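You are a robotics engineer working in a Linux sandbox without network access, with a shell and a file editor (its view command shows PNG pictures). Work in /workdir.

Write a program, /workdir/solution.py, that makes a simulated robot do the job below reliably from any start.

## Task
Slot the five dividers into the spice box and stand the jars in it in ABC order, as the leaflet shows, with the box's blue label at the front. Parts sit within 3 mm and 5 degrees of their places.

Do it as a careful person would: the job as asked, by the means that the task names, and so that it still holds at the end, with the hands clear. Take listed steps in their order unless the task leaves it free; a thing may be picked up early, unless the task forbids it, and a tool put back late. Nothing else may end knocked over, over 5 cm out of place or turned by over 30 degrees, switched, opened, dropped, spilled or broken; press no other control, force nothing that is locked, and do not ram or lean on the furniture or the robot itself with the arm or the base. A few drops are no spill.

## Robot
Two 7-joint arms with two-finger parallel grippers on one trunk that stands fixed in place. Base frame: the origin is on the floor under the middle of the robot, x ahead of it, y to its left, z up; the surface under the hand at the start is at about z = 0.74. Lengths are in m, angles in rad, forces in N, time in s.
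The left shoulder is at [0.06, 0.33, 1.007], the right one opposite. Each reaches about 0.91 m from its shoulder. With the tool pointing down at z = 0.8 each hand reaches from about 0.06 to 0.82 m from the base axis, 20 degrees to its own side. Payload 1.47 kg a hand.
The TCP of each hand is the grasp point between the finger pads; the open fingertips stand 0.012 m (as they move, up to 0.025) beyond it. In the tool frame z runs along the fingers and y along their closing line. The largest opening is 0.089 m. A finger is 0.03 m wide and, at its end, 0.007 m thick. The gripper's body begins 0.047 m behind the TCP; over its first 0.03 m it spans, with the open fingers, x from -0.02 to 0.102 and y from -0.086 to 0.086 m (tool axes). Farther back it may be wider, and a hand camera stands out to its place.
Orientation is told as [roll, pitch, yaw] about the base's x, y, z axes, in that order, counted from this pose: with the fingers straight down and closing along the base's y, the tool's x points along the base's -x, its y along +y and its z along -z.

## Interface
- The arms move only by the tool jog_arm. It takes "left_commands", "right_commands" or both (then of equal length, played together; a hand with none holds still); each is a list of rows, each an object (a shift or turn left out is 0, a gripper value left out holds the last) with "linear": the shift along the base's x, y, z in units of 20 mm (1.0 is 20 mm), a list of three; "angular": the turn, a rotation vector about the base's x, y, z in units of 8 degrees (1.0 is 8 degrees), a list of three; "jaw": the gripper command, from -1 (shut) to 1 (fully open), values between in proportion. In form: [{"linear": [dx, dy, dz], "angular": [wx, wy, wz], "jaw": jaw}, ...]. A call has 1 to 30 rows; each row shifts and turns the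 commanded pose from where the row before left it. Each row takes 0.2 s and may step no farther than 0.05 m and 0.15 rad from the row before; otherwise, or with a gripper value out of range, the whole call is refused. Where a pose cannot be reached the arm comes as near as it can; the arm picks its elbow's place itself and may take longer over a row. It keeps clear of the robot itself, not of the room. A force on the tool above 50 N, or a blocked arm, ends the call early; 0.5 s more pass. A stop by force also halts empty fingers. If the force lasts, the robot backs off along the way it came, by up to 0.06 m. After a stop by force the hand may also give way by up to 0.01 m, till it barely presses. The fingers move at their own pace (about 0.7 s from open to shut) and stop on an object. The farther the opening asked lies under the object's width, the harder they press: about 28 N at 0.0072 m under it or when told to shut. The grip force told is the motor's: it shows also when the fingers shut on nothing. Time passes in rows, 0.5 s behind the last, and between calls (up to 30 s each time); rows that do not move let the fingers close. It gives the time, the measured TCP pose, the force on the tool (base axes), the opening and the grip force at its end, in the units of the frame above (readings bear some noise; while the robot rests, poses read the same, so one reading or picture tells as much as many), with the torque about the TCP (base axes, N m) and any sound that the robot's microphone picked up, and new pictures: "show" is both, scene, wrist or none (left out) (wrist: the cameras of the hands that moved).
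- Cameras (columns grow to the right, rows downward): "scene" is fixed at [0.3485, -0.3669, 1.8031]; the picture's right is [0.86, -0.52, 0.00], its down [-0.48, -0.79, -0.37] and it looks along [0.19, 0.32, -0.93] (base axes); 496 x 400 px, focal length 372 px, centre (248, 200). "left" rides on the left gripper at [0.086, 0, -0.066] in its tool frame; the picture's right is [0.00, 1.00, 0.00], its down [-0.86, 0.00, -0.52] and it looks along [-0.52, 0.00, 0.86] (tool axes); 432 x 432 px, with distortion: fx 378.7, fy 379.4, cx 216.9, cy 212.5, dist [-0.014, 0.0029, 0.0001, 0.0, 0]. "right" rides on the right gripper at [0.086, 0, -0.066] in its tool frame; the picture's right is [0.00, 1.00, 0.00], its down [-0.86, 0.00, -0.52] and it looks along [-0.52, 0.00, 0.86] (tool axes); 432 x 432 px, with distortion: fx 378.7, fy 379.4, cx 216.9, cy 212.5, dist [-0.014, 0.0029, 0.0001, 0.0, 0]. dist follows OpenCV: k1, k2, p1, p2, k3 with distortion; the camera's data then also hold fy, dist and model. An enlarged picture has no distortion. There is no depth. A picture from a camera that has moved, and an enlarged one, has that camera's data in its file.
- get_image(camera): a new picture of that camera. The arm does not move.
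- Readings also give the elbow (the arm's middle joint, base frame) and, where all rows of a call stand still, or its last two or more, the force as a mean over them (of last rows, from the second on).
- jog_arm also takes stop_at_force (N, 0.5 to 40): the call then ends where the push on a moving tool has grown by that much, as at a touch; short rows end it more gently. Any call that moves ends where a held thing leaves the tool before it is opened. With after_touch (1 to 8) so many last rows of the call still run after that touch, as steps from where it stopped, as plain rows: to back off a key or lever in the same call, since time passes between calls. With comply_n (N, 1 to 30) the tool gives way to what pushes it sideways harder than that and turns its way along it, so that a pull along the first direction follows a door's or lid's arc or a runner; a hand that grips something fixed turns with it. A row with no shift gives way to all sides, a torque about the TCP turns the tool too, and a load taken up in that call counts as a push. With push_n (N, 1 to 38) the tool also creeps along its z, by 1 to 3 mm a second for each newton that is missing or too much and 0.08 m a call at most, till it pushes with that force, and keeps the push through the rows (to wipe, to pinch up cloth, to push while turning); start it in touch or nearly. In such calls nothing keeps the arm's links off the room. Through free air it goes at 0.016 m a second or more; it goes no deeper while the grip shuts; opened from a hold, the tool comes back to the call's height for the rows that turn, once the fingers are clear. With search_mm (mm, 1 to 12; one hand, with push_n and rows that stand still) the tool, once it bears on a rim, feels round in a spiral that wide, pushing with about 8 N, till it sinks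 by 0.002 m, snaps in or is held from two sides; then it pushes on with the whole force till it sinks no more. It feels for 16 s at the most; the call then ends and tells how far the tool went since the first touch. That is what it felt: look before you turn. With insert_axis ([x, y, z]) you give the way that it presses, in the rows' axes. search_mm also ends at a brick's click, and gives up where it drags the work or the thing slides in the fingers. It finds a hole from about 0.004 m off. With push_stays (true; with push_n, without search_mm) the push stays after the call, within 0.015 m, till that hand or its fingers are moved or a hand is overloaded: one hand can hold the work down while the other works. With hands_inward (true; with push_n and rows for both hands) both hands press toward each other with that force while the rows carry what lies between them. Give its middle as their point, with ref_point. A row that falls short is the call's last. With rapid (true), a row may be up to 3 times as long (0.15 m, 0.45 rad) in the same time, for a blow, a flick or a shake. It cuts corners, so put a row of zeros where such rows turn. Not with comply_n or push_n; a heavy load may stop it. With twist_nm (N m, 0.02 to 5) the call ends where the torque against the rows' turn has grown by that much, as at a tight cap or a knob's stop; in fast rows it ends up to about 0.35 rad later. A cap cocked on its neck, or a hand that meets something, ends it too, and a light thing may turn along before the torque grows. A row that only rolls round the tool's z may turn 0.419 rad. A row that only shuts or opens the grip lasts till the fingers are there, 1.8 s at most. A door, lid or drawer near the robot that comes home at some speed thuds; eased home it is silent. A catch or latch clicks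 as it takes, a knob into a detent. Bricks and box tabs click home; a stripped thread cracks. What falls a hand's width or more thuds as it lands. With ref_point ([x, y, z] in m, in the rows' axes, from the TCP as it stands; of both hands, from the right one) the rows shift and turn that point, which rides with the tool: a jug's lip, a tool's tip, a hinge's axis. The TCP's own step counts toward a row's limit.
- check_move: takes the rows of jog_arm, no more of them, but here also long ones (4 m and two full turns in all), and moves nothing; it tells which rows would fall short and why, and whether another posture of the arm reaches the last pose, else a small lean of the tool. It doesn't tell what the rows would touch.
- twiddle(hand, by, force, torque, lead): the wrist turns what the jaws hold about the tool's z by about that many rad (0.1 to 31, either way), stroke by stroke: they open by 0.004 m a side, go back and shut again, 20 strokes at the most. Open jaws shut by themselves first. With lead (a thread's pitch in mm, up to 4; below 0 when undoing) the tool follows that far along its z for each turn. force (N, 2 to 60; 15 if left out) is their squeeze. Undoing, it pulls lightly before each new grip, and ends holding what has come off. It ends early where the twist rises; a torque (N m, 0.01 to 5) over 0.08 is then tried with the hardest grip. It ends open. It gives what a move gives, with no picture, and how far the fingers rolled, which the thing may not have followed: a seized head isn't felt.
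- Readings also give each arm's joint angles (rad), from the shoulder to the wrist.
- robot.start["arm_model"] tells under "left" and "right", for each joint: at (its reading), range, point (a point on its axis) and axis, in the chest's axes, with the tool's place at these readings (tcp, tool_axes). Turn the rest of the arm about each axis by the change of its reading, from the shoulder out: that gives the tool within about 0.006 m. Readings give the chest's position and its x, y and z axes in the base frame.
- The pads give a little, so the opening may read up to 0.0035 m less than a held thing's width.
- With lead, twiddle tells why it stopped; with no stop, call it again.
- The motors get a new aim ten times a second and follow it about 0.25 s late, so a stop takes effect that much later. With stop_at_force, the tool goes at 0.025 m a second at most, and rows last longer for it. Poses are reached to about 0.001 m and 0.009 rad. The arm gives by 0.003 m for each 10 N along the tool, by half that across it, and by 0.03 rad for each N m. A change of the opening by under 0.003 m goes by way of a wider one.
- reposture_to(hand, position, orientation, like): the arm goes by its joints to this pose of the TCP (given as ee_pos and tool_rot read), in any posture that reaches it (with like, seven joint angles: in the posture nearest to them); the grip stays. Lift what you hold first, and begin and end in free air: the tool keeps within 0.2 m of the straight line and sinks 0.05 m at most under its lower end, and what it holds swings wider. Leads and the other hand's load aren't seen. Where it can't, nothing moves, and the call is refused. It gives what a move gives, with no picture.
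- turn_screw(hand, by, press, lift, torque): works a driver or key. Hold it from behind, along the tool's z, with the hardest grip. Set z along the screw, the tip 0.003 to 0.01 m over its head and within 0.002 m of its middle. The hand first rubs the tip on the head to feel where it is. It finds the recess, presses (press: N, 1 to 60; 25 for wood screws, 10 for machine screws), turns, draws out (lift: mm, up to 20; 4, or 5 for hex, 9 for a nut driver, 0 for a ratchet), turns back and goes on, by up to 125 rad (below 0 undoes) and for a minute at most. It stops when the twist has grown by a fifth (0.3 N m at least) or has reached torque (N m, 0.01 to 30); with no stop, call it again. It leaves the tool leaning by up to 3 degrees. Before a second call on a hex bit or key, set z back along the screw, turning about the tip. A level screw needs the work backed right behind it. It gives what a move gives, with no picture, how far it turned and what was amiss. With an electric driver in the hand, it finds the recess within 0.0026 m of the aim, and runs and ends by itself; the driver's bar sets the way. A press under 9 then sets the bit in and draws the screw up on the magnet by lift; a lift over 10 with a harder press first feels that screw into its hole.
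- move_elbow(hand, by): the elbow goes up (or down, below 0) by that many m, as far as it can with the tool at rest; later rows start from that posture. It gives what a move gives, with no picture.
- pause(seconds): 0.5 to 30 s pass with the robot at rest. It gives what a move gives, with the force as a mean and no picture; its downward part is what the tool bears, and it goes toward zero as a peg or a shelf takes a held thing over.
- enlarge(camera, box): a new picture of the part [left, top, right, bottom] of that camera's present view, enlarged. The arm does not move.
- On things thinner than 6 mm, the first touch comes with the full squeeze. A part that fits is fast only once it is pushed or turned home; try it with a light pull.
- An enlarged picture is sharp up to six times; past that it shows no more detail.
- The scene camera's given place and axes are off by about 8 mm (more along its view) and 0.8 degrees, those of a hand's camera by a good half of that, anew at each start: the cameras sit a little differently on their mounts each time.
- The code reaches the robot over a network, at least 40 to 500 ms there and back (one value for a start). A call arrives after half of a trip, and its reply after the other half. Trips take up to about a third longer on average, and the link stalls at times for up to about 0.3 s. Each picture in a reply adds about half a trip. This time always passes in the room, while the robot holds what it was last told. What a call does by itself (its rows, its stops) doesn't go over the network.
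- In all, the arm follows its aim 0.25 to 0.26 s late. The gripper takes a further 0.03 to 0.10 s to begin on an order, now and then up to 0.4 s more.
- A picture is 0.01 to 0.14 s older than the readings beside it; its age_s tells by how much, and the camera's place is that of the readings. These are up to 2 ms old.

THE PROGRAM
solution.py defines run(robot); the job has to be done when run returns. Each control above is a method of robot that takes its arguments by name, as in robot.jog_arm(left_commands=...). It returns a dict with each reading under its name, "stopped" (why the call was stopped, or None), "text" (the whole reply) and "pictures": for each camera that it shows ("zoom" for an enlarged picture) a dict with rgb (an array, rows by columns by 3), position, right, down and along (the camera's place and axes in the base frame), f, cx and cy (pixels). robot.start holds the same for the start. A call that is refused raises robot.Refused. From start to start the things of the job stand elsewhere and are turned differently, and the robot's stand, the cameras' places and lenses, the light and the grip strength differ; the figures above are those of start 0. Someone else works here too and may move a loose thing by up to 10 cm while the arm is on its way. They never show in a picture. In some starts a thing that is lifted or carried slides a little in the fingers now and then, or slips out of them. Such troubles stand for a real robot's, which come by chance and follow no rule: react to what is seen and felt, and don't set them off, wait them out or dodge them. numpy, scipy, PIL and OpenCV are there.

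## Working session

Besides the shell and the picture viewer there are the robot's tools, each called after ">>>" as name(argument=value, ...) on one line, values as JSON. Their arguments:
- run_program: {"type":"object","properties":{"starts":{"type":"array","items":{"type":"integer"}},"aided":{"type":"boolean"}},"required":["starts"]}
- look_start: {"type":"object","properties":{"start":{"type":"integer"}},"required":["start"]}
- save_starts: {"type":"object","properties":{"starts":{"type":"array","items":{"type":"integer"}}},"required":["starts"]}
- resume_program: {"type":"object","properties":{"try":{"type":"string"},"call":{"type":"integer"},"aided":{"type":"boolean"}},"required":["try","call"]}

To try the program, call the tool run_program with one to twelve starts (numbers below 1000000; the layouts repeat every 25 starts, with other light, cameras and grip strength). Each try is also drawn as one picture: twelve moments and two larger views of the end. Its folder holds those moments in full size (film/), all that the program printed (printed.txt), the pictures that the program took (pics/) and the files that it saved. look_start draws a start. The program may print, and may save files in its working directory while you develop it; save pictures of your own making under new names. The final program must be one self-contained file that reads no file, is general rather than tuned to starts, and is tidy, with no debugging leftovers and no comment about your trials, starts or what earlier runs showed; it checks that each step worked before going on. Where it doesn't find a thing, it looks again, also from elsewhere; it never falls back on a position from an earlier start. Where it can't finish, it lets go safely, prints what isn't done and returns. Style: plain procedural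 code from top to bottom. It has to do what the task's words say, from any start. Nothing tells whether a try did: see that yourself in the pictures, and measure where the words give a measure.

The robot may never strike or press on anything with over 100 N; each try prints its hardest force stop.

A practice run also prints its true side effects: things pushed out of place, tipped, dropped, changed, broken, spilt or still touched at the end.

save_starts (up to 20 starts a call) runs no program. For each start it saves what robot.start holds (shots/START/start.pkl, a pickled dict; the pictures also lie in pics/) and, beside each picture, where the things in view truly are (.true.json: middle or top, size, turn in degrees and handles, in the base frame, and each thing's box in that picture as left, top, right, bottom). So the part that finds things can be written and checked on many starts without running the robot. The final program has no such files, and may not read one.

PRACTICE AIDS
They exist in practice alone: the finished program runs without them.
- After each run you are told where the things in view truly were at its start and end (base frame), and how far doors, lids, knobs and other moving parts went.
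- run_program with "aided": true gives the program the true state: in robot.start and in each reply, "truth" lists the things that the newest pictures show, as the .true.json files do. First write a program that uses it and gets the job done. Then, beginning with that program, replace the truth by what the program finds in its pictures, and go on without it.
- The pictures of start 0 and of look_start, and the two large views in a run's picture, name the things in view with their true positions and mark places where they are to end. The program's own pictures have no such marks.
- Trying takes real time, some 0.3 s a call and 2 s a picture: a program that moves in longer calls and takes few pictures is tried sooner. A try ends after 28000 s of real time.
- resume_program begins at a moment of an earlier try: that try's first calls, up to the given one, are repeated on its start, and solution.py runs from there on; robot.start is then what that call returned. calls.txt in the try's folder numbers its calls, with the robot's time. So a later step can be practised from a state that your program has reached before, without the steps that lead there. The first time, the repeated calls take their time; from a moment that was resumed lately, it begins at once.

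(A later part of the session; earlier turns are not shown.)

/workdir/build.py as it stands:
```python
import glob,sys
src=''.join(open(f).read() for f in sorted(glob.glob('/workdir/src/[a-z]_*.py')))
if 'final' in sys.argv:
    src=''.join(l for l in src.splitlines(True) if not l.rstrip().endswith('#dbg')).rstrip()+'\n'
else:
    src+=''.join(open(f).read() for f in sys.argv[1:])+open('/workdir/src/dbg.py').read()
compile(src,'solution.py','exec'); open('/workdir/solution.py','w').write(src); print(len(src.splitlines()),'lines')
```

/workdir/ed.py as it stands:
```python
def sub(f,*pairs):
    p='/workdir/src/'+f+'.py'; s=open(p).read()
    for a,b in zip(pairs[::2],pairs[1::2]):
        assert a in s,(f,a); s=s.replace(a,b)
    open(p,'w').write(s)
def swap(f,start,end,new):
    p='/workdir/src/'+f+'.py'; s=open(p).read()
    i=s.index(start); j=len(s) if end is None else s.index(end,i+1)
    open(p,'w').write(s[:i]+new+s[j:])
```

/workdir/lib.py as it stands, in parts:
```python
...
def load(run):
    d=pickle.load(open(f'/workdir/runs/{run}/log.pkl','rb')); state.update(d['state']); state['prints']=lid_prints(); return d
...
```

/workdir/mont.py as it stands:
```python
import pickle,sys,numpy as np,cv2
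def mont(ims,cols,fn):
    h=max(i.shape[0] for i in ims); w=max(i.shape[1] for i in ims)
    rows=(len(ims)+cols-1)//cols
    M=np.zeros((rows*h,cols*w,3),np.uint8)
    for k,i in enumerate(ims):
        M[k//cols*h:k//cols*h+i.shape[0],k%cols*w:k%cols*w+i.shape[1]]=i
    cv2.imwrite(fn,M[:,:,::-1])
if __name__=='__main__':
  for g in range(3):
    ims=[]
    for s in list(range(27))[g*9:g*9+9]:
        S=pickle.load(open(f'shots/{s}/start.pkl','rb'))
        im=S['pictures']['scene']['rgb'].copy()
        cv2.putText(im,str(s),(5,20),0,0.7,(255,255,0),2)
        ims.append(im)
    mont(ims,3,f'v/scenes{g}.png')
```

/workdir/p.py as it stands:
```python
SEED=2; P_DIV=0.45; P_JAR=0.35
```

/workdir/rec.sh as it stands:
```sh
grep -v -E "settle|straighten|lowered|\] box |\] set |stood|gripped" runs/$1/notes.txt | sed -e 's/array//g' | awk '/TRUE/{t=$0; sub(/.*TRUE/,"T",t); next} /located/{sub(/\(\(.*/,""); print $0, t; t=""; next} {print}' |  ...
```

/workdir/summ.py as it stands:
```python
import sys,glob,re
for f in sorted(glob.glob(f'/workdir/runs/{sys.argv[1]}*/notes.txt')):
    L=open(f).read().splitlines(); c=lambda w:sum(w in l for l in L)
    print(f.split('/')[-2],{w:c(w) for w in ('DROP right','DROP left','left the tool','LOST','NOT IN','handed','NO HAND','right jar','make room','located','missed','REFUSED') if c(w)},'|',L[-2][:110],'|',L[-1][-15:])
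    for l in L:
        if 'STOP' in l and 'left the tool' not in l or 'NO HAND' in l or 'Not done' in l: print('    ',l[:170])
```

```bash
cd /workdir && echo "SEED=5; P_DIV=0.6; P_JAR=0.12" > p.py && python build.py p.py x4.py
```

```text
1913 lines
```

>>> run_program(starts=[418,419,420,421], aided=true)

```text
start 418: the program ran to its end; ended at 1674 s after 767 calls; force stops 0; side effects: none; picture: runs/031_start418/film.png
truly, at the start (base frame, m): spice box middle [0.565, -0.071, 0.766], turned -98.0 degrees; long divider middle [0.656, -0.377, 0.766], turned -56.0 degrees; short divider middle [0.623, -0.399, 0.766], turned -56.0 degrees; short divider middle [0.689, -0.354, 0.766], turned -56.0 degrees; anise jar middle [0.635, 0.277, 0.779], turned -92.0 degrees; basil jar middle [0.803, 0.204, 0.779], turned -76.0 degrees; chilli jar middle [0.436, 0.299, 0.779], turned -78.0 degrees; dill jar middle [0.627, 0.132, 0.779], turned -102.0 degrees; fennel jar middle [0.736, 0.373, 0.779], turned -85.0 degrees; ginger jar middle [0.537, 0.127, 0.779], turned -100.0 degrees; mace jar middle [0.588, 0.348, 0.779], turned -85.0 degrees; nutmeg jar middle [0.476, 0.224, 0.779], turned -41.0 degrees; pepper jar middle [0.74, 0.031, 0.779], turned 66.0 degrees; salt jar middle [0.72, 0.149, 0.779], turned -125.0 degrees; thyme jar middle [0.606, 0.211, 0.779], turned -73.0 degrees; turmeric jar middle [0.731, 0.279, 0.779], turned -115.0 degrees
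truly, at the end (base frame, m): spice box middle [0.502, -0.038, 0.766], turned -91.0 degrees; long divider middle [0.473, -0.038, 0.772], turned 89.0 degrees; long divider middle [0.531, -0.039, 0.772], turned 89.0 degrees; short divider middle [0.502, 0.02, 0.772], turned 179.0 degrees; short divider middle [0.502, -0.038, 0.772], turned -1.0 degrees; short divider middle [0.502, -0.096, 0.772], turned -1.0 degrees; anise jar middle [0.561, 0.049, 0.791], turned -91.0 degrees; basil jar middle [0.561, -0.009, 0.791], turned -90.0 degrees; chilli jar middle [0.56, -0.068, 0.791], turned -91.0 degrees; dill jar middle [0.559, -0.125, 0.791], turned -90.0 degrees; fennel jar middle [0.504, 0.05, 0.791], turned -91.0 degrees; ginger jar middle [0.503, -0.008, 0.791], turned -91.0 degrees; mace jar middle [0.502, -0.067, 0.791], turned -90.0 degrees; nutmeg jar middle [0.501, -0.125, 0.791], turned -91.0 degrees; pepper jar middle [0.445, 0.05, 0.791], turned -91.0 degrees; salt jar middle [0.444, -0.008, 0.791], turned -91.0 degrees

start 419: the program ran to its end; ended at 1522 s after 738 calls; force stops 0; side effects: none; picture: runs/031_start419/film.png
truly, at the start (base frame, m): spice box middle [0.588, -0.167, 0.766], turned -88.0 degrees; long divider middle [0.553, -0.448, 0.766], turned -60.0 degrees; long divider middle [0.484, -0.488, 0.766], turned -60.0 degrees; short divider middle [0.449, -0.508, 0.766], turned -60.0 degrees; short divider middle [0.518, -0.468, 0.766], turned -60.0 degrees; short divider middle [0.588, -0.428, 0.766], turned -60.0 degrees; anise jar middle [0.63, 0.193, 0.779], turned -108.0 degrees; basil jar middle [0.823, 0.055, 0.779], turned 97.0 degrees; chilli jar middle [0.454, 0.214, 0.779], turned -84.0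 degrees; dill jar middle [0.637, 0.02, 0.779], turned -100.0 degrees; fennel jar middle [0.841, 0.243, 0.779], turned -50.0 degrees; ginger jar middle [0.437, -0.043, 0.779], turned -66.0 degrees; mace jar middle [0.599, 0.308, 0.779], turned -100.0 degrees; nutmeg jar middle [0.438, 0.113, 0.779], turned -109.0 degrees; pepper jar middle [0.742, 0.029, 0.779], turned -125.0 degrees; salt jar middle [0.654, 0.098, 0.779], turned -124.0 degrees
truly, at the end (base frame, m): spice box middle [0.442, -0.092, 0.766], turned -90.0 degrees; long divider middle [0.413, -0.092, 0.772], turned 90.0 degrees; long divider middle [0.471, -0.092, 0.772], turned 90.0 degrees; short divider middle [0.442, -0.034, 0.772], turned 0.0 degrees; short divider middle [0.442, -0.091, 0.772], turned 0.0 degrees; short divider middle [0.442, -0.15, 0.772], turned 0.0 degrees; anise jar middle [0.499, -0.005, 0.791], turned -92.0 degrees; basil jar middle [0.5, -0.063, 0.791], turned -90.0 degrees; chilli jar middle [0.499, -0.12, 0.791], turned -90.0 degrees; dill jar middle [0.499, -0.179, 0.791], turned -90.0 degrees; fennel jar middle [0.443, -0.005, 0.791], turned -87.0 degrees; ginger jar middle [0.441, -0.063, 0.791], turned -90.0 degrees; mace jar middle [0.443, -0.119, 0.791], turned -89.0 degrees; nutmeg jar middle [0.441, -0.18, 0.791], turned -90.0 degrees; pepper jar middle [0.385, -0.004, 0.791], turned -90.0 degrees; salt jar middle [0.385, -0.063, 0.791], turned -90.0 degrees

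start 420: the program ran to its end; ended at 586 s after 202 calls; force stops 2, the hardest at 55 N; side effects: none; picture: runs/031_start420/film.png
truly, at the start (base frame, m): spice box middle [0.582, -0.004, 0.766], turned 178.0 degrees; long divider middle [0.664, -0.272, 0.766], turned -111.0 degrees; long divider middle [0.59, -0.243, 0.766], turned -111.0 degrees; short divider middle [0.553, -0.228, 0.766], turned -111.0 degrees; short divider middle [0.627, -0.257, 0.766], turned -111.0 degrees; short divider middle [0.702, -0.287, 0.766], turned -111.0 degrees; anise jar middle [0.643, 0.389, 0.779], turned -77.0 degrees; basil jar middle [0.799, 0.248, 0.779], turned -101.0 degrees; chilli jar middle [0.44, 0.351, 0.779], turned -127.0 degrees; dill jar middle [0.5, 0.159, 0.779], turned -78.0 degrees; fennel jar middle [0.706, 0.488, 0.779], turned -109.0 degrees; ginger jar middle [0.557, 0.239, 0.779], turned -86.0 degrees; mace jar middle [0.627, 0.492, 0.779], turned -126.0 degrees; nutmeg jar middle [0.453, 0.28, 0.779], turned -94.0 degrees; pepper jar middle [0.699, 0.179, 0.779], turned -96.0 degrees; salt jar middle [0.691, 0.275, 0.779], turned -105.0 degrees
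truly, at the end (base frame, m): spice box middle [0.43, -0.064, 0.766], turned -91.0 degrees; long divider middle [0.57, -0.198, 0.778], turned -111.0 degrees; long divider middle [0.459, -0.065, 0.772], turned -91.0 degrees; short divider middle [0.551, -0.227, 0.766], turned -111.0 degrees; short divider middle [0.627, -0.257, 0.766], turned -111.0 degrees; short divider middle [0.702, -0.287, 0.766], turned -111.0 degrees; anise jar middle [0.643, 0.389, 0.779], turned -77.0 degrees; basil jar middle [0.799, 0.248, 0.779], turned -101.0 degrees; dill jar middle [0.5, 0.159, 0.779], turned -78.0 degrees; fennel jar middle [0.706, 0.488, 0.779], turned -109.0 degrees; ginger jar middle [0.557, 0.239, 0.779], turned -86.0 degrees; mace jar middle [0.627, 0.492, 0.779], turned -126.0 degrees; pepper jar middle [0.699, 0.179, 0.779], turned -96.0 degrees; salt jar middle [0.691, 0.275, 0.779], turned -105.0 degrees; thyme jar middle [0.53, 0.307, 0.779], turned -81.0 degrees; turmeric jar middle [0.772, 0.408, 0.779], turned -111.0 degrees
Not done, as the long divider was not found. Dividers left: 4. Jars left: ['anise', 'basil', 'chilli', 'dill', 'fennel', 'ginger', 'mace', 'nutmeg', 'pepper', 'salt', 'thyme', 'turmeric'].

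start 421: the program ran to its end; ended at 279 s after 98 calls; force stops 0; side effects: none; picture: runs/031_start421/film.png
truly, at the start (base frame, m): spice box middle [0.64, 0.042, 0.766], turned -91.0 degrees; long divider middle [0.59, -0.212, 0.766], turned -65.0 degrees; long divider middle [0.517, -0.245, 0.766], turned -65.0 degrees; short divider middle [0.481, -0.262, 0.766], turned -65.0 degrees; short divider middle [0.553, -0.228, 0.766], turned -65.0 degrees; short divider middle [0.626, -0.195, 0.766], turned -65.0 degrees; anise jar middle [0.7, 0.386, 0.779], turned -103.0 degrees; basil jar middle [0.763, 0.289, 0.779], turned -91.0 degrees; chilli jar middle [0.609, 0.509, 0.779], turned -105.0 degrees; dill jar middle [0.683, 0.217, 0.779], turned -103.0 degrees; fennel jar middle [0.863, 0.379, 0.779], turned -35.0 degrees; ginger jar middle [0.488, 0.147, 0.779], turned -74.0 degrees; mace jar middle [0.764, 0.46, 0.779], turned -106.0 degrees; nutmeg jar middle [0.61, 0.409, 0.779], turned -109.0 degrees; pepper jar middle [0.753, 0.22, 0.779], turned -117.0 degrees; salt jar middle [0.692, 0.305, 0.779], turned -128.0 degrees
truly, at the end (base frame, m): spice box middle [0.426, 0.041, 0.766], turned -90.0 degrees; long divider middle [0.591, -0.214, 0.766], turned -66.0 degrees; long divider middle [0.491, -0.123, 0.754], turned 35.0 degrees; short divider middle [0.481, -0.262, 0.766], turned -65.0 degrees; short divider middle [0.553, -0.228, 0.766], turned -65.0 degrees; short divider middle [0.626, -0.195, 0.766], turned -65.0 degrees; anise jar middle [0.7, 0.386, 0.779], turned -103.0 degrees; basil jar middle [0.763, 0.289, 0.779], turned -91.0 degrees; chilli jar middle [0.609, 0.509, 0.779], turned -105.0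 degrees; dill jar middle [0.683, 0.217, 0.779], turned -103.0 degrees; fennel jar middle [0.863, 0.379, 0.779], turned -35.0 degrees; ginger jar middle [0.478, 0.203, 0.779], turned -72.0 degrees; mace jar middle [0.764, 0.46, 0.779], turned -106.0 degrees; nutmeg jar middle [0.61, 0.409, 0.779], turned -109.0 degrees; pepper jar middle [0.753, 0.22, 0.779], turned -117.0 degrees; salt jar middle [0.692, 0.305, 0.779], turned -128.0 degrees
Not done, as a part at [ 0.49 -0.12] is out of reach. Dividers left: 5. Jars left: ['anise', 'basil', 'chilli', 'dill', 'fennel', 'ginger', 'mace', 'nutmeg', 'pepper', 'salt', 'thyme', 'turmeric'].
```

```bash
cd /workdir && python summ.py 031; sh rec.sh 031_start420 | tail -60; echo ------; sh rec.sh 031_start421 | tail -30
```

```text
031_start418 {'DROP right': 10, 'DROP left': 2, 'LOST': 7, 'NOT IN': 5, 'handed': 4, 'right jar': 2, 'located': 17} | [1669 c766 v195] final [] 1.4 |  real time 1344
031_start419 {'DROP right': 4, 'DROP left': 3, 'left the tool': 2, 'LOST': 7, 'NOT IN': 3, 'handed': 1, 'NO HAND': 1, 'right jar': 3, 'located': 11, 'missed': 2, 'REFUSED': 2} | [1517 c735 v170] final [] 2.4 |  real time 1240
     [610 c279 v71] NO HANDOVER
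031_start420 {'DROP right': 1, 'NOT IN': 1, 'located': 17} | [575 c201 v76] Not done: the long divider was not found | ] real time 501
     [550 c194 v72]   STOP jog_arm stopped in row 17 (right hand): the force on the tool passed its limit at 50 N (the readings are from after th
     [571 c200 v75]   STOP jog_arm stopped in row 14 (right hand): the force on the tool passed its limit at 55 N (the readings are from after th
     [575 c201 v76] Not done: the long divider was not found
031_start421 {'DROP right': 2, 'LOST': 1, 'NOT IN': 1, 'located': 2} | [268 c97 v33] Not done: a part at [ 0.49 -0.12] is out of reach | ] real time 169
     [268 c97 v33] Not done: a part at [ 0.49 -0.12] is out of reach
[36 c16 v6] spot box 0.78 [ 0.576 -0.004 -0.052]
[51 c22 v9] calibrated right 1.0 [ 0.5824 -0.0042 -0.0433] [ 2.7 -5.1 15.2  7.3  3.6 12.6  1.2]
[58 c24 v10] rack found [ 0.6273 -0.2572 -1.9506] [ 74.5 -29.9  -0.8]
[79 c31 v13] calibrated left 0.99 [ 0.5823 -0.0036 -0.0433] [-0.7  1.7 -2.5  5.3  4.9  0.7  1.7]
[79 c31 v13] label 0.0 0.8530612244897959
[79 c31 v13] jars {'dill': [0.499, 0.158, -1.374], 'ginger': [0.557, 0.239, -1.502], 'pepper': [0.7, 0.179, -1.682], 'salt': [0.692, 0.274, -1.831], '
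[79 c31 v13] slide [ 0.582 -0.004  3.098] [ 0.425 -0.065  4.712] 25 right [0.118 0.    0.795] []
[95 c34 v14]   hover None 0.54 0.3
[122 c47 v17] divider 1 [ 0.5904 -0.2426 -1.9506] [ 0.3 -0.3 -0. ]
[122 c47 v17] move divider right 0 0.0 [0. 0. 1.]  
[125 c49 v18]   hover long divider 0.44 0.1
[176 c69 v20] pressed [-0.8 -0.7]
[183 c73 v22] divider 3 [ 0.6647 -0.2721 -1.9511] [ 0.3 -0.1 -0.5]
[183 c73 v22] move divider right 0 0.0 [0. 0. 1.]  
[193 c77 v23]   hover long divider 0.45 0.3
[205 c83 v24] DROP right 0.005 [ 0.51  -0.151  0.883] 0.0
[205 c83 v24] NOT IN 0.0 [ 0.5105 -0.1508  0.8831]
[205 c83 v24] put down [-154.   121.7   93.4] 0.0
[223 c93 v28] located long divider [ 0.51 -0.15  0.  ] 0.44  T [0.459, -0.065, 0.772] 0 -91.0 err [-93.5   9.  -12.1]
[244 c99 v31] located long divider [ 0.37 -0.06  0.76] 0.29  T [0.459, -0.065, 0.772] 0 -91.0 err [-82.4   1.7 -18.5]
[263 c105 v34] located long divider [ 0.58 -0.2   0.  ] 0.43  T [0.459, -0.065, 0.772] 0 -91.0 err [ 22.6  11.2 -12. ]
[289 c113 v37] located long divider [ 0.48 -0.05  0.76] 0.37  T [0.459, -0.065, 0.772] 0 -91.0 err [-87.9  13.   11.4]
[309 c119 v40] located long divider [ 0.38 -0.2   0.  ] 0.33  T [0.459, -0.065, 0.772] 0 -91.0 err [-95.9  26.4  -3.5]
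[332 c126 v43] located long divider [0.58 0.   0.  ] 0.36  T [0.459, -0.065, 0.772] 0 -91.0 err [25.4 22.6  1.6]
[352 c132 v46] located long divider [0.38 0.   0.  ] 0.26  T [0.459, -0.065, 0.772] 0 -91.0 err [-100.5   16.5   -2.2]
[378 c139 v49] located long divider [ 0.58 -0.4   0.  ] 0.24  T [0.57, -0.198, 0.778] 33 -111.0 err [23.1 11.9 -9. ]
[394 c145 v52] located long divider [ 0.78 -0.2   0.  ] 0.26  T [0.57, -0.198, 0.778] 33 -111.0 err [284.  123.5  19.4]
[414 c151 v55] located long divider [ 0.38 -0.4   0.  ] 0.25  T [0.459, -0.065, 0.772] 0 -91.0 err [-228.  -297.8   -0.6]
[439 c160 v58] located long divider [0.78 0.   0.  ] 0.28  T [0.57, -0.198, 0.778] 33 -111.0 err [285.3 235.5  12.5]
[459 c166 v61] located long divider [0.58 0.2  0.  ] 0.21  T [0.459, -0.065, 0.772] 0 -91.0 err [72.2 10.4  3.8]
[488 c175 v64] located long divider [ 0.78 -0.4   0.  ] 0.27  T [0.57, -0.198, 0.778] 33 -111.0 err [118.8 -20.7  -1.4]
[511 c182 v67] located long divider [0.38 0.2  0.  ] 0.24  T [0.459, -0.065, 0.772] 0 -91.0 err [-234.   183.7  -11.3]
[530 c188 v70] located long divider [0.78 0.2  0.  ] 0.25  T [0.57, -0.198, 0.778] 33 -111.0 err [286.4 262.    2.3]
[550 c194 v72]   STOP jog_arm stopped in row 17 (right hand): the force on the tool passed its limit at 50 N (the readings are from after th
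[554 c195 v73] located long divider [ 0.58 -0.6   0.  ] 0.23  T [0.57, -0.198, 0.778] 33 -111.0 err [ -53.7 -441.3  -16.7]
[571 c200 v75]   STOP jog_arm stopped in row 14 (right hand): the force on the tool passed its limit at 55 N (the readings are from after th
[575 c201 v76] located long divider [ 0.38 -0.6   0.  ] 0.25  T [0.57, -0.198, 0.778] 33 -111.0 err [-124.9 -444.7  -13.9]
[575 c201 v76] Not done: the long divider was not found
[586 c202 v76] real time 501
------
[40 c16 v6] spot box 0.87 [ 0.636  0.04  -1.571]
[55 c22 v9] calibrated right 1.0 [ 0.6403  0.0422 -1.5859] [ 3.  -2.2 -9.7  1.4  3.4 -6.8 -0.1]
[66 c26 v10] rack found [ 0.5533 -0.2275 -1.1395] [73.2 33.5 -0.1]
[89 c33 v13] calibrated left 1.0 [ 0.64   0.042 -1.586] [  2.3   0.3  -0.9   3.4 -11.8  -1.7   0.8]
[106 c38 v15] label 0.9877551020408163 0.5
[106 c38 v15] jars {'ginger': [0.487, 0.148, -1.284], 'dill': [0.683, 0.218, -1.791], 'pepper': [0.752, 0.221, -2.021], 'basil': [0.763, 0.29, -1.581]
[106 c38 v15] slide [ 0.64   0.042 -1.586] [ 0.485  0.055 -1.571] 14 left [-0.    -0.09   0.795] ['ginger']
[106 c38 v15] aside ginger ('right', ([ 0.38 , -0.14 , -1.284]))
[124 c41 v16] take ginger right [ 0.487  0.148 -1.284] 46.0 0.0 {'ginger': 0.93} [-9.3 56.7 29.2]
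[135 c44 v17] slide [ 0.64   0.042 -1.586] [ 0.425  0.04  -1.571] 19 left [-0.    -0.09   0.795] []
[142 c46 v18]   hover None 0.6 0.5
[179 c58 v21] divider 1 [ 0.5169 -0.2434 -1.1393] [-0.1  0.9  0.1]
[179 c58 v21] move divider right 0 0.0 [0. 0. 1.]  
[189 c62 v22]   hover long divider 0.45 -0.5
[199 c68 v23] DROP right 0.0047 [ 0.517 -0.243  0.81 ] 0.0
[199 c68 v23] LOST long divider 0.0 [-0.00021391  0.00027264  0.0203    ]
[222 c78 v27] located long divider [ 0.52 -0.24  0.  ] 0.8  T [0.518, -0.245, 0.766] 0 -65.0 err [-0.6  1.7 -1.7]
[222 c78 v27] move divider right 0 0.0 [0. 0. 1.]  
[232 c80 v28]   hover long divider 0.47 -0.7
[248 c87 v29] DROP right 0.0047 [ 0.476 -0.054  0.883] 0.0
[248 c87 v29] NOT IN 0.0 [ 0.4755 -0.054   0.8831]
[248 c87 v29] put down [-42.2 189.2  94.1] 0.0
[268 c97 v33] located long divider [ 0.48 -0.05  0.  ] 0.87  T [0.491, -0.123, 0.754] 50 35.0 err [0.9 1.2 1. ]
[268 c97 v33] Not done: a part at [ 0.49 -0.12] is out of reach
[279 c98 v33] real time 169
```

View /workdir/runs/031_start420/film.png

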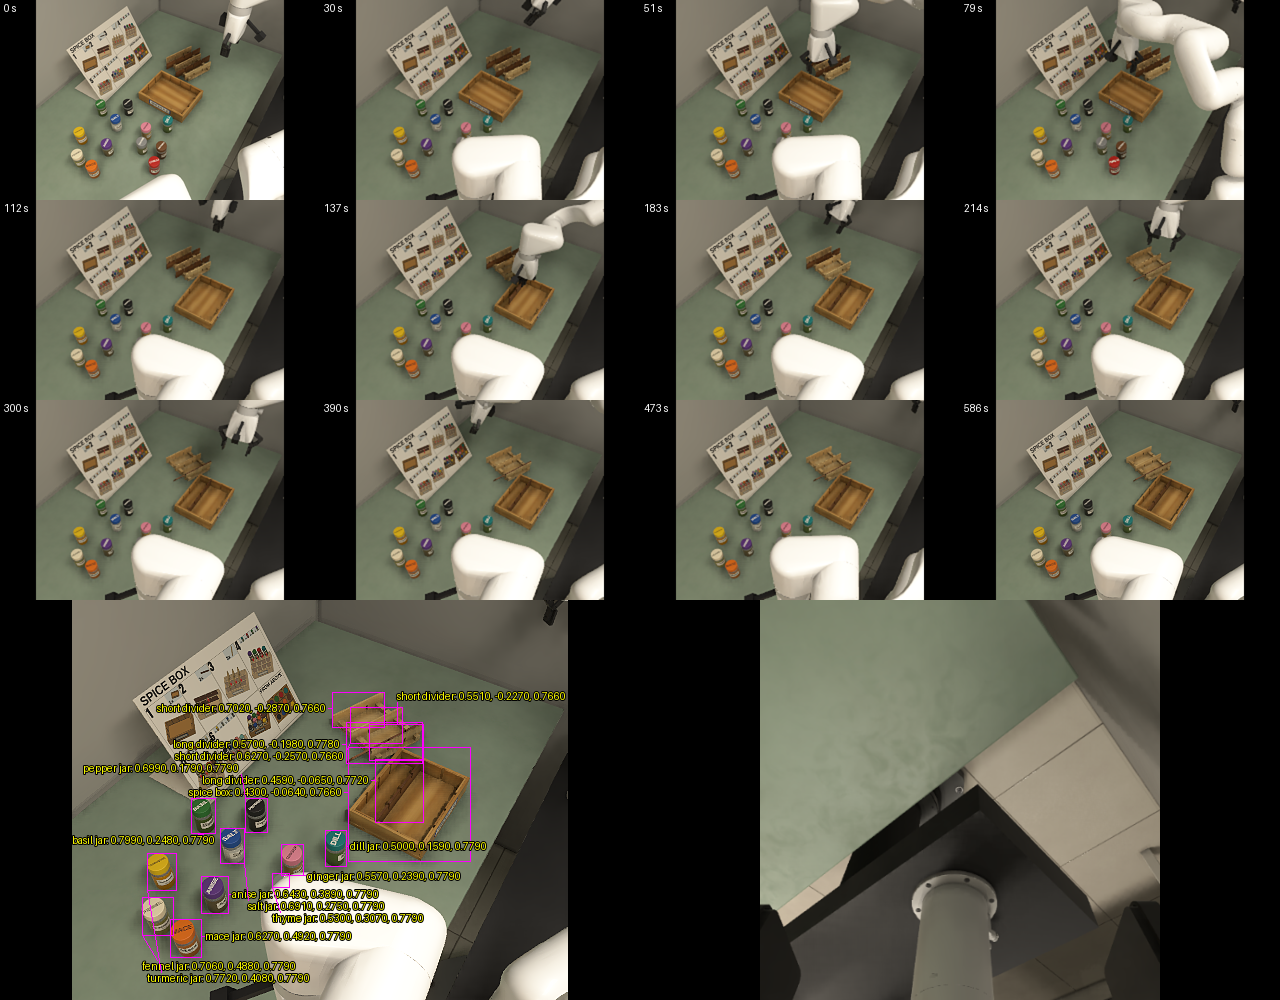

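View /workdir/runs/031_start421/film.png

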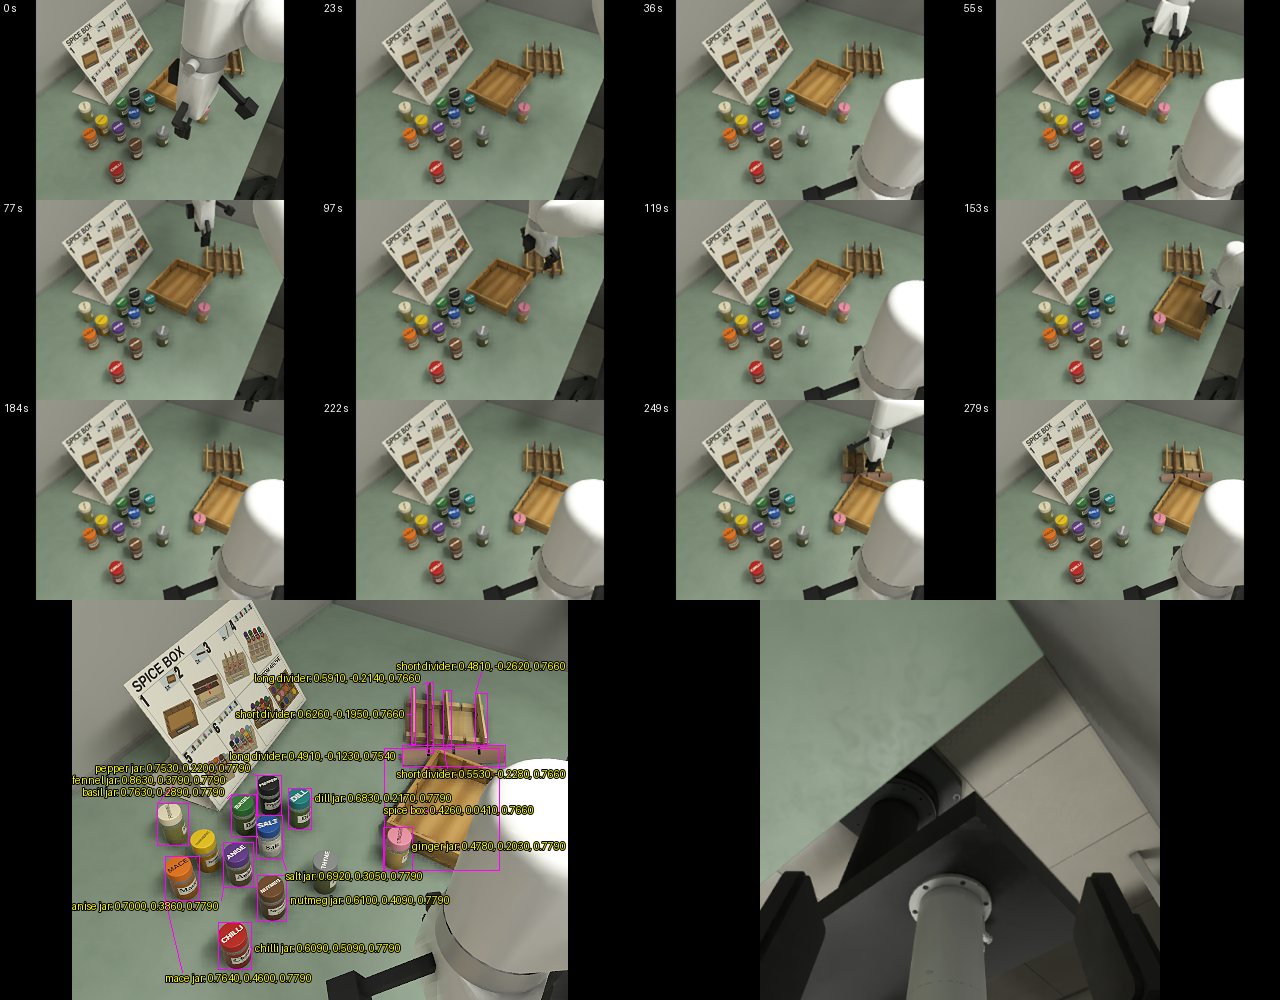

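```bash
cd /workdir && cat dv.py && cat > t27.py <<'E'
import pickle,numpy as np
np.set_printoptions(suppress=True,linewidth=200,precision=3)
L=pickle.load(open('runs/031_start420/log.pkl','rb'))
for i in range(190,202):
    n,k,o=L['calls'][i]
    print(i+1,n,list(k)[:1],len(list(k.values())[0]) if n=='jog_arm' else '',o['right_ee_pos'],o['right_tool_rot'],o['right_wrist_force'],o['right_ft_torque'],o['right_elbow'],(o['stopped'] or '')[:250])
for i,v in enumerate(L['views']):
    if i>=24 and i<40 or i>68: print(i,v['hand'],v['tool'][0],np.array(v['position']),v['tag'])
E
python t27.py; python dv.py runs/031_start420 3 1 25 26 27 31 32 33
```

```text
import pickle,sys,cv2,numpy as np
from mont import mont
d=pickle.load(open(sys.argv[1]+'/log.pkl','rb'))
cols=int(sys.argv[2]); sc=float(sys.argv[3])
idx=[int(a) for a in sys.argv[4:]] or range(len(d['views']))
ims=[]
for i in idx:
    v=d['views'][i]; im=cv2.resize(v['rgb'],None,fx=sc,fy=sc,interpolation=cv2.INTER_AREA if sc<1 else cv2.INTER_CUBIC).copy()
    cv2.putText(im,f"{i} {v['tag'][:14]} {v['hand'][0]}",(4,14),0,0.5,(255,255,0),1); ims.append(im)
mont(ims,cols,'v/a.png')Traceback (most recent call last):
  File "/workdir/t27.py", line 6, in <module>
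    print(i+1,n,list(k)[:1],len(list(k.values())[0]) if n=='jog_arm' else '',o['right_ee_pos'],o['right_tool_rot'],o['right_wrist_force'],o['right_ft_torque'],o['right_elbow'],(o['stopped'] or '')[:250])
                                                                             ~^^^^^^^^^^^^^^^^
KeyError: 'right_ee_pos'
```

View /workdir/v/a.png

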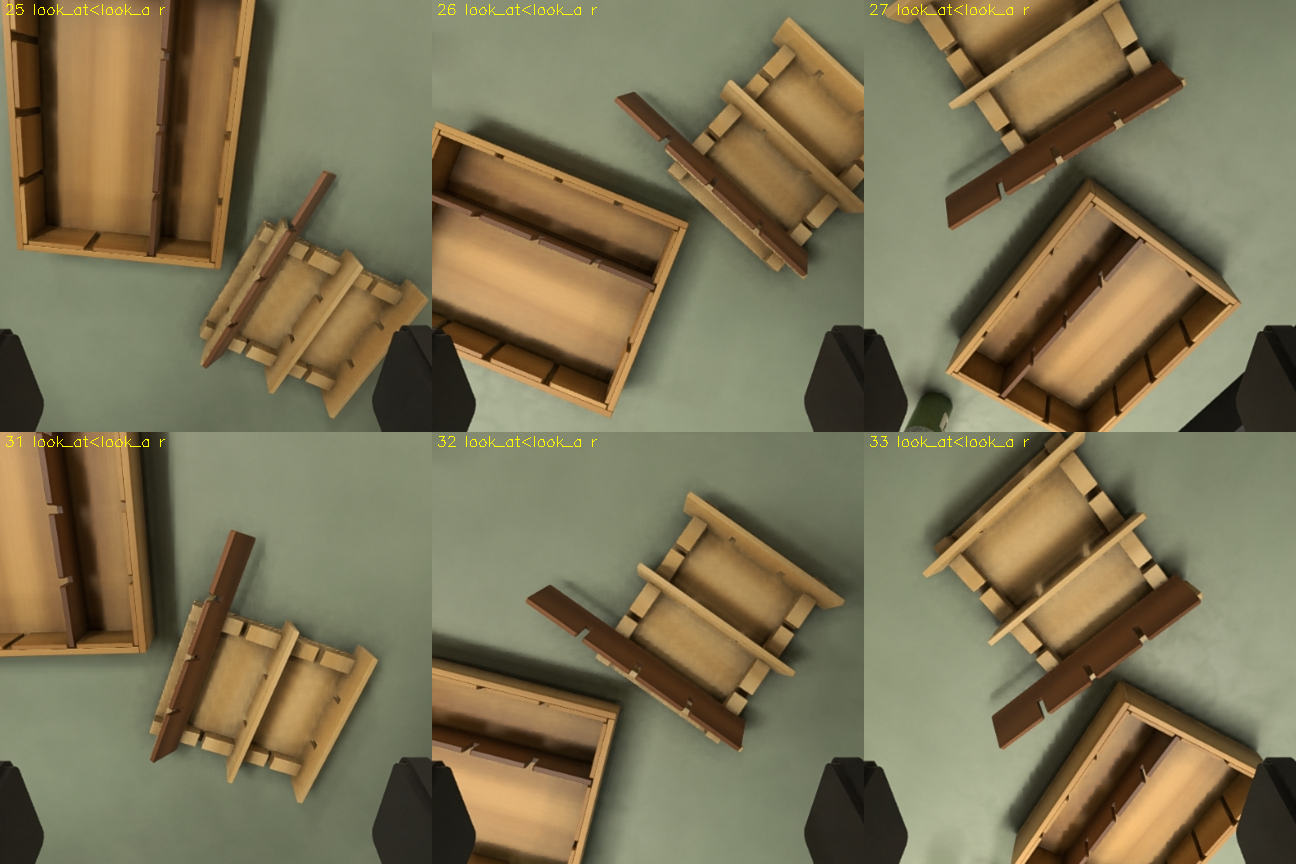

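```bash
cd /workdir && cat lib.py | head -40; cat > t27.py <<'E'
import pickle,numpy as np
np.set_printoptions(suppress=True,linewidth=200,precision=3)
L=pickle.load(open('runs/031_start420/log.pkl','rb'))
for i in range(186,202):
    n,k,o=L['calls'][i]
    if n!='get_image': print(i+1,n,list(k)[:1],len(list(k.values())[0]) if n=='jog_arm' else '',o['right_ee_pos'],o['right_tool_rot'],o['right_wrist_force'],o['right_ft_torque'],o['right_elbow'],(o['stopped'] or '')[:250])
for i,v in enumerate(L['views']):
    if i>68: print(i,v['hand'],v['tool'][0],np.array(v['position']),v['tag'])
E
python t27.py; ls t2[3-6].py; cat t26.py | head -60; python dv.py runs/031_start420 3 1 70 71 72 73 74 75
```

```text
import glob,sys
_src=''.join(open(f).read() for f in sorted(glob.glob('/workdir/src/[a-z]_*.py')))
exec(compile(_src,'src','exec'))
import pickle
def logs(pattern):
    return {int(f.split('_start')[1].split('/')[0]):pickle.load(open(f,'rb')) for f in sorted(glob.glob(f'/workdir/runs/{pattern}/log.pkl'))}
note=lambda *a:print(*a)
def load(run):
    d=pickle.load(open(f'/workdir/runs/{run}/log.pkl','rb')); state.update(d['state']); state['prints']=lid_prints(); return d
def getview(d,i,snap=True):
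    v=d['views'][i]
    if snap: state.update(v['snap'])
    return make_view(v['hand'],v,v['opening'])
187 jog_arm ['left_commands'] 8 [0.3022, -0.5498, 1.0469] [0.002, 0.0, 2.438] [0.0, 0.3, 0.4] [0.01, 0.03, -0.03] [-0.0511, -0.3122, 1.28] 
189 jog_arm ['left_commands'] 19 [0.3023, -0.5495, 1.047] [0.002, 0.0, 2.438] [0.2, 0.7, 0.4] [0.02, -0.02, -0.01] [-0.0511, -0.3122, 1.28] 
190 jog_arm ['right_commands'] 16 [0.6201, -0.5568, 1.0464] [0.0, 0.194, -2.328] [0.1, 0.1, -0.1] [0.02, -0.03, 0.05] [0.221, -0.3794, 1.2571] 
192 jog_arm ['right_commands'] 17 [0.5445, -0.58, 1.0488] [-0.007, 0.539, 2.656] [-0.4, -1.1, 0.0] [-0.01, -0.03, 0.02] [0.0623, -0.3502, 1.3073] 
194 jog_arm ['right_commands'] 17 [0.5924, -0.6195, 1.0484] [-0.03, 0.368, 1.459] [0.4, -0.1, 0.0] [0.05, 0.0, -0.06] [0.2107, -0.3464, 1.2614] stopped in row 17 (right hand): the force on the tool passed its limit at 50 N (the readings are from after the stop); the commanded pose is now the measured one
196 jog_arm ['right_commands'] 24 [0.428, -0.5628, 1.0435] [0.003, 0.141, -2.541] [-0.5, -0.2, 0.7] [-0.01, -0.03, -0.01] [0.0369, -0.3539, 1.3016] 
198 jog_arm ['right_commands'] 17 [0.3498, -0.5698, 1.0476] [-0.001, 0.492, 2.44] [-0.4, -1.3, 0.2] [0.0, 0.03, -0.04] [-0.0865, -0.2609, 1.2588] 
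200 jog_arm ['right_commands'] 17 [0.3718, -0.612, 1.0407] [-0.022, 0.311, 1.456] [0.3, -0.9, -1.2] [-0.02, -0.02, 0.02] [0.0245, -0.2974, 1.2999] stopped in row 14 (right hand): the force on the tool passed its limit at 55 N (the readings are from after the stop); the commanded pose is now the measured one
202 jog_arm ['right_commands'] 13 [0.3012, -0.55, 1.0515] [-0.01, -0.028, 2.429] [0.0, 0.0, 0.7] [0.01, 0.01, -0.03] [-0.0295, -0.2919, 1.2868] 
69 left [0.755 0.122 1.038] [0.793 0.071 1.125] look_at<look_around
70 right [ 0.62  -0.557  1.046] [ 0.67  -0.505  1.127] look_at<look_around
71 right [ 0.544 -0.58   1.049] [ 0.58 -0.6   1.15] look_at<look_around
72 right [ 0.592 -0.62   1.048] [ 0.587 -0.673  1.137] look_at<look_around
73 right [ 0.428 -0.563  1.044] [ 0.491 -0.52   1.121] look_at<look_around
74 right [ 0.35  -0.57   1.048] [ 0.384 -0.599  1.147] look_at<look_around
75 right [ 0.372 -0.612  1.041] [ 0.364 -0.674  1.132] look_at<look_around
t23.py
t24.py
t25.py
t26.py
from lib import *
import lib,time,glob
from multiprocessing import Pool
cv2.setNumThreads(1)
def old(views):
    best = {}
    for view, floor in itertools.product(views, (TABLE, BOX_FLOOR)):
        for name, (pose, fit) in lids_in(view, floor + JAR_HEIGHT).items():
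            if fit > best.get(name, 0) and in_box(pose) == (floor == BOX_FLOOR): best[name]=fit
    return best
def one(f):
    d=load(f[5:]); out=[]; n=0; T=0
    for i,v in enumerate(d['views']):
        if v['tag'].split('<')[0] in('set_jar_down',) or v['tag'] in ('look_at<find_jar','look_at<survey','look_at<calibrate_hand') or i==len(d['views'])-1:
            w=getview(d,i)
            if i<16: state['mount']=d['state']['mount']; state['table shade']=d['state']['table shade']; state['box']=d['views'][16]['snap']['box'] if False else d['views'][13]['snap']['box']
            a=old([w]); t=time.time(); b=note_jars([w]); T+=time.time()-t; n+=1
            if set(a)!=b: out.append((i,v['tag'],{k:round(float(a[k]),2) for k in set(a)-b}))
    return f,n,round(T/n,2),out
if __name__=='__main__':
    for r in Pool(2).map(one,sorted(glob.glob('runs/028_*')+glob.glob('runs/027_*'))): print(r)
```

View /workdir/v/a.png

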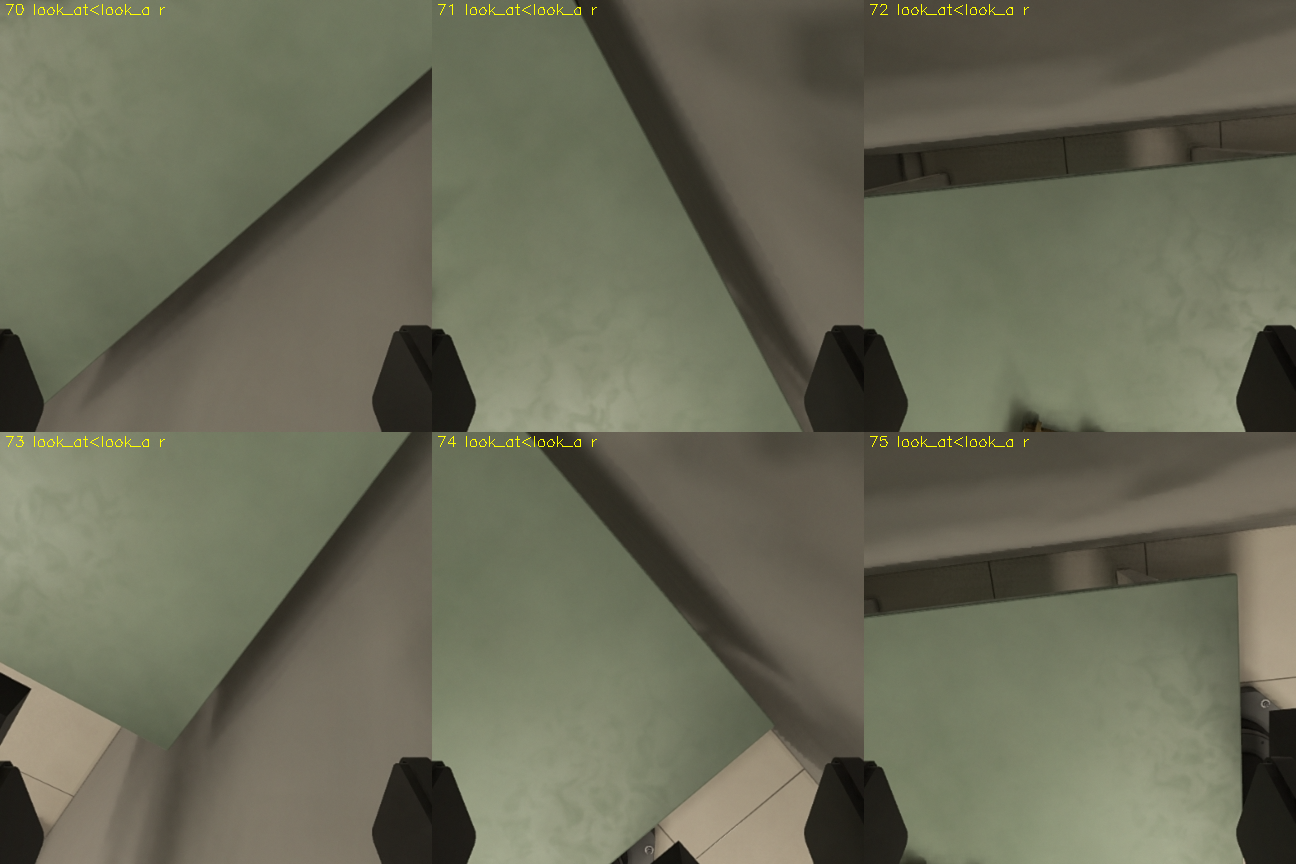

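```bash
cd /workdir && ls shots | tr '\n' ' '; cat mont.py; cat > t28.py <<'E'
from lib import *
from mont import mont
ims=[]
for s in range(25):
    try: st=pickle.load(open(f'shots/{s}/start.pkl','rb'))
    except Exception as e: print(s,e); continue
    p=st['pictures']['scene']
    ax=np.stack([p['right'],p['down'],p['along']],1); o=np.array(p['position'])
    xs=np.arange(1.25,0.1,-0.007); ys=np.arange(1.0,-1.0,-0.007)
    P=np.stack(np.broadcast_arrays(xs[:,None],ys[None],0.74),-1)
    c=(P-o)@ax; px=(c[...,:2]/c[...,2:]*p['f']+[p['cx'],p['cy']]).astype(np.float32)
    im=cv2.remap(p['rgb'],px,None,cv2.INTER_LINEAR).copy()
    for y in (-0.7,-0.6,0.6,0.7): 
        u=int((1.0-y)/0.007); cv2.line(im,(u,0),(u,200),(255,0,0) if abs(y)>0.65 else (255,255,0),1)
    cv2.putText(im,str(s),(4,14),0,0.5,(255,255,0),1); ims.append(im)
mont(ims,5,'v/a.png')
E
python t28.py
```

```text
0 1 10 11 12 13 14 15 16 17 18 19 2 20 21 22 23 24 25 26 3 4 5 50 6 7 8 9 import pickle,sys,numpy as np,cv2
def mont(ims,cols,fn):
    h=max(i.shape[0] for i in ims); w=max(i.shape[1] for i in ims)
    rows=(len(ims)+cols-1)//cols
    M=np.zeros((rows*h,cols*w,3),np.uint8)
    for k,i in enumerate(ims):
        M[k//cols*h:k//cols*h+i.shape[0],k%cols*w:k%cols*w+i.shape[1]]=i
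    cv2.imwrite(fn,M[:,:,::-1])
if __name__=='__main__':
  for g in range(3):
    ims=[]
    for s in list(range(27))[g*9:g*9+9]:
        S=pickle.load(open(f'shots/{s}/start.pkl','rb'))
        im=S['pictures']['scene']['rgb'].copy()
        cv2.putText(im,str(s),(5,20),0,0.7,(255,255,0),2)
        ims.append(im)
    mont(ims,3,f'v/scenes{g}.png')
```

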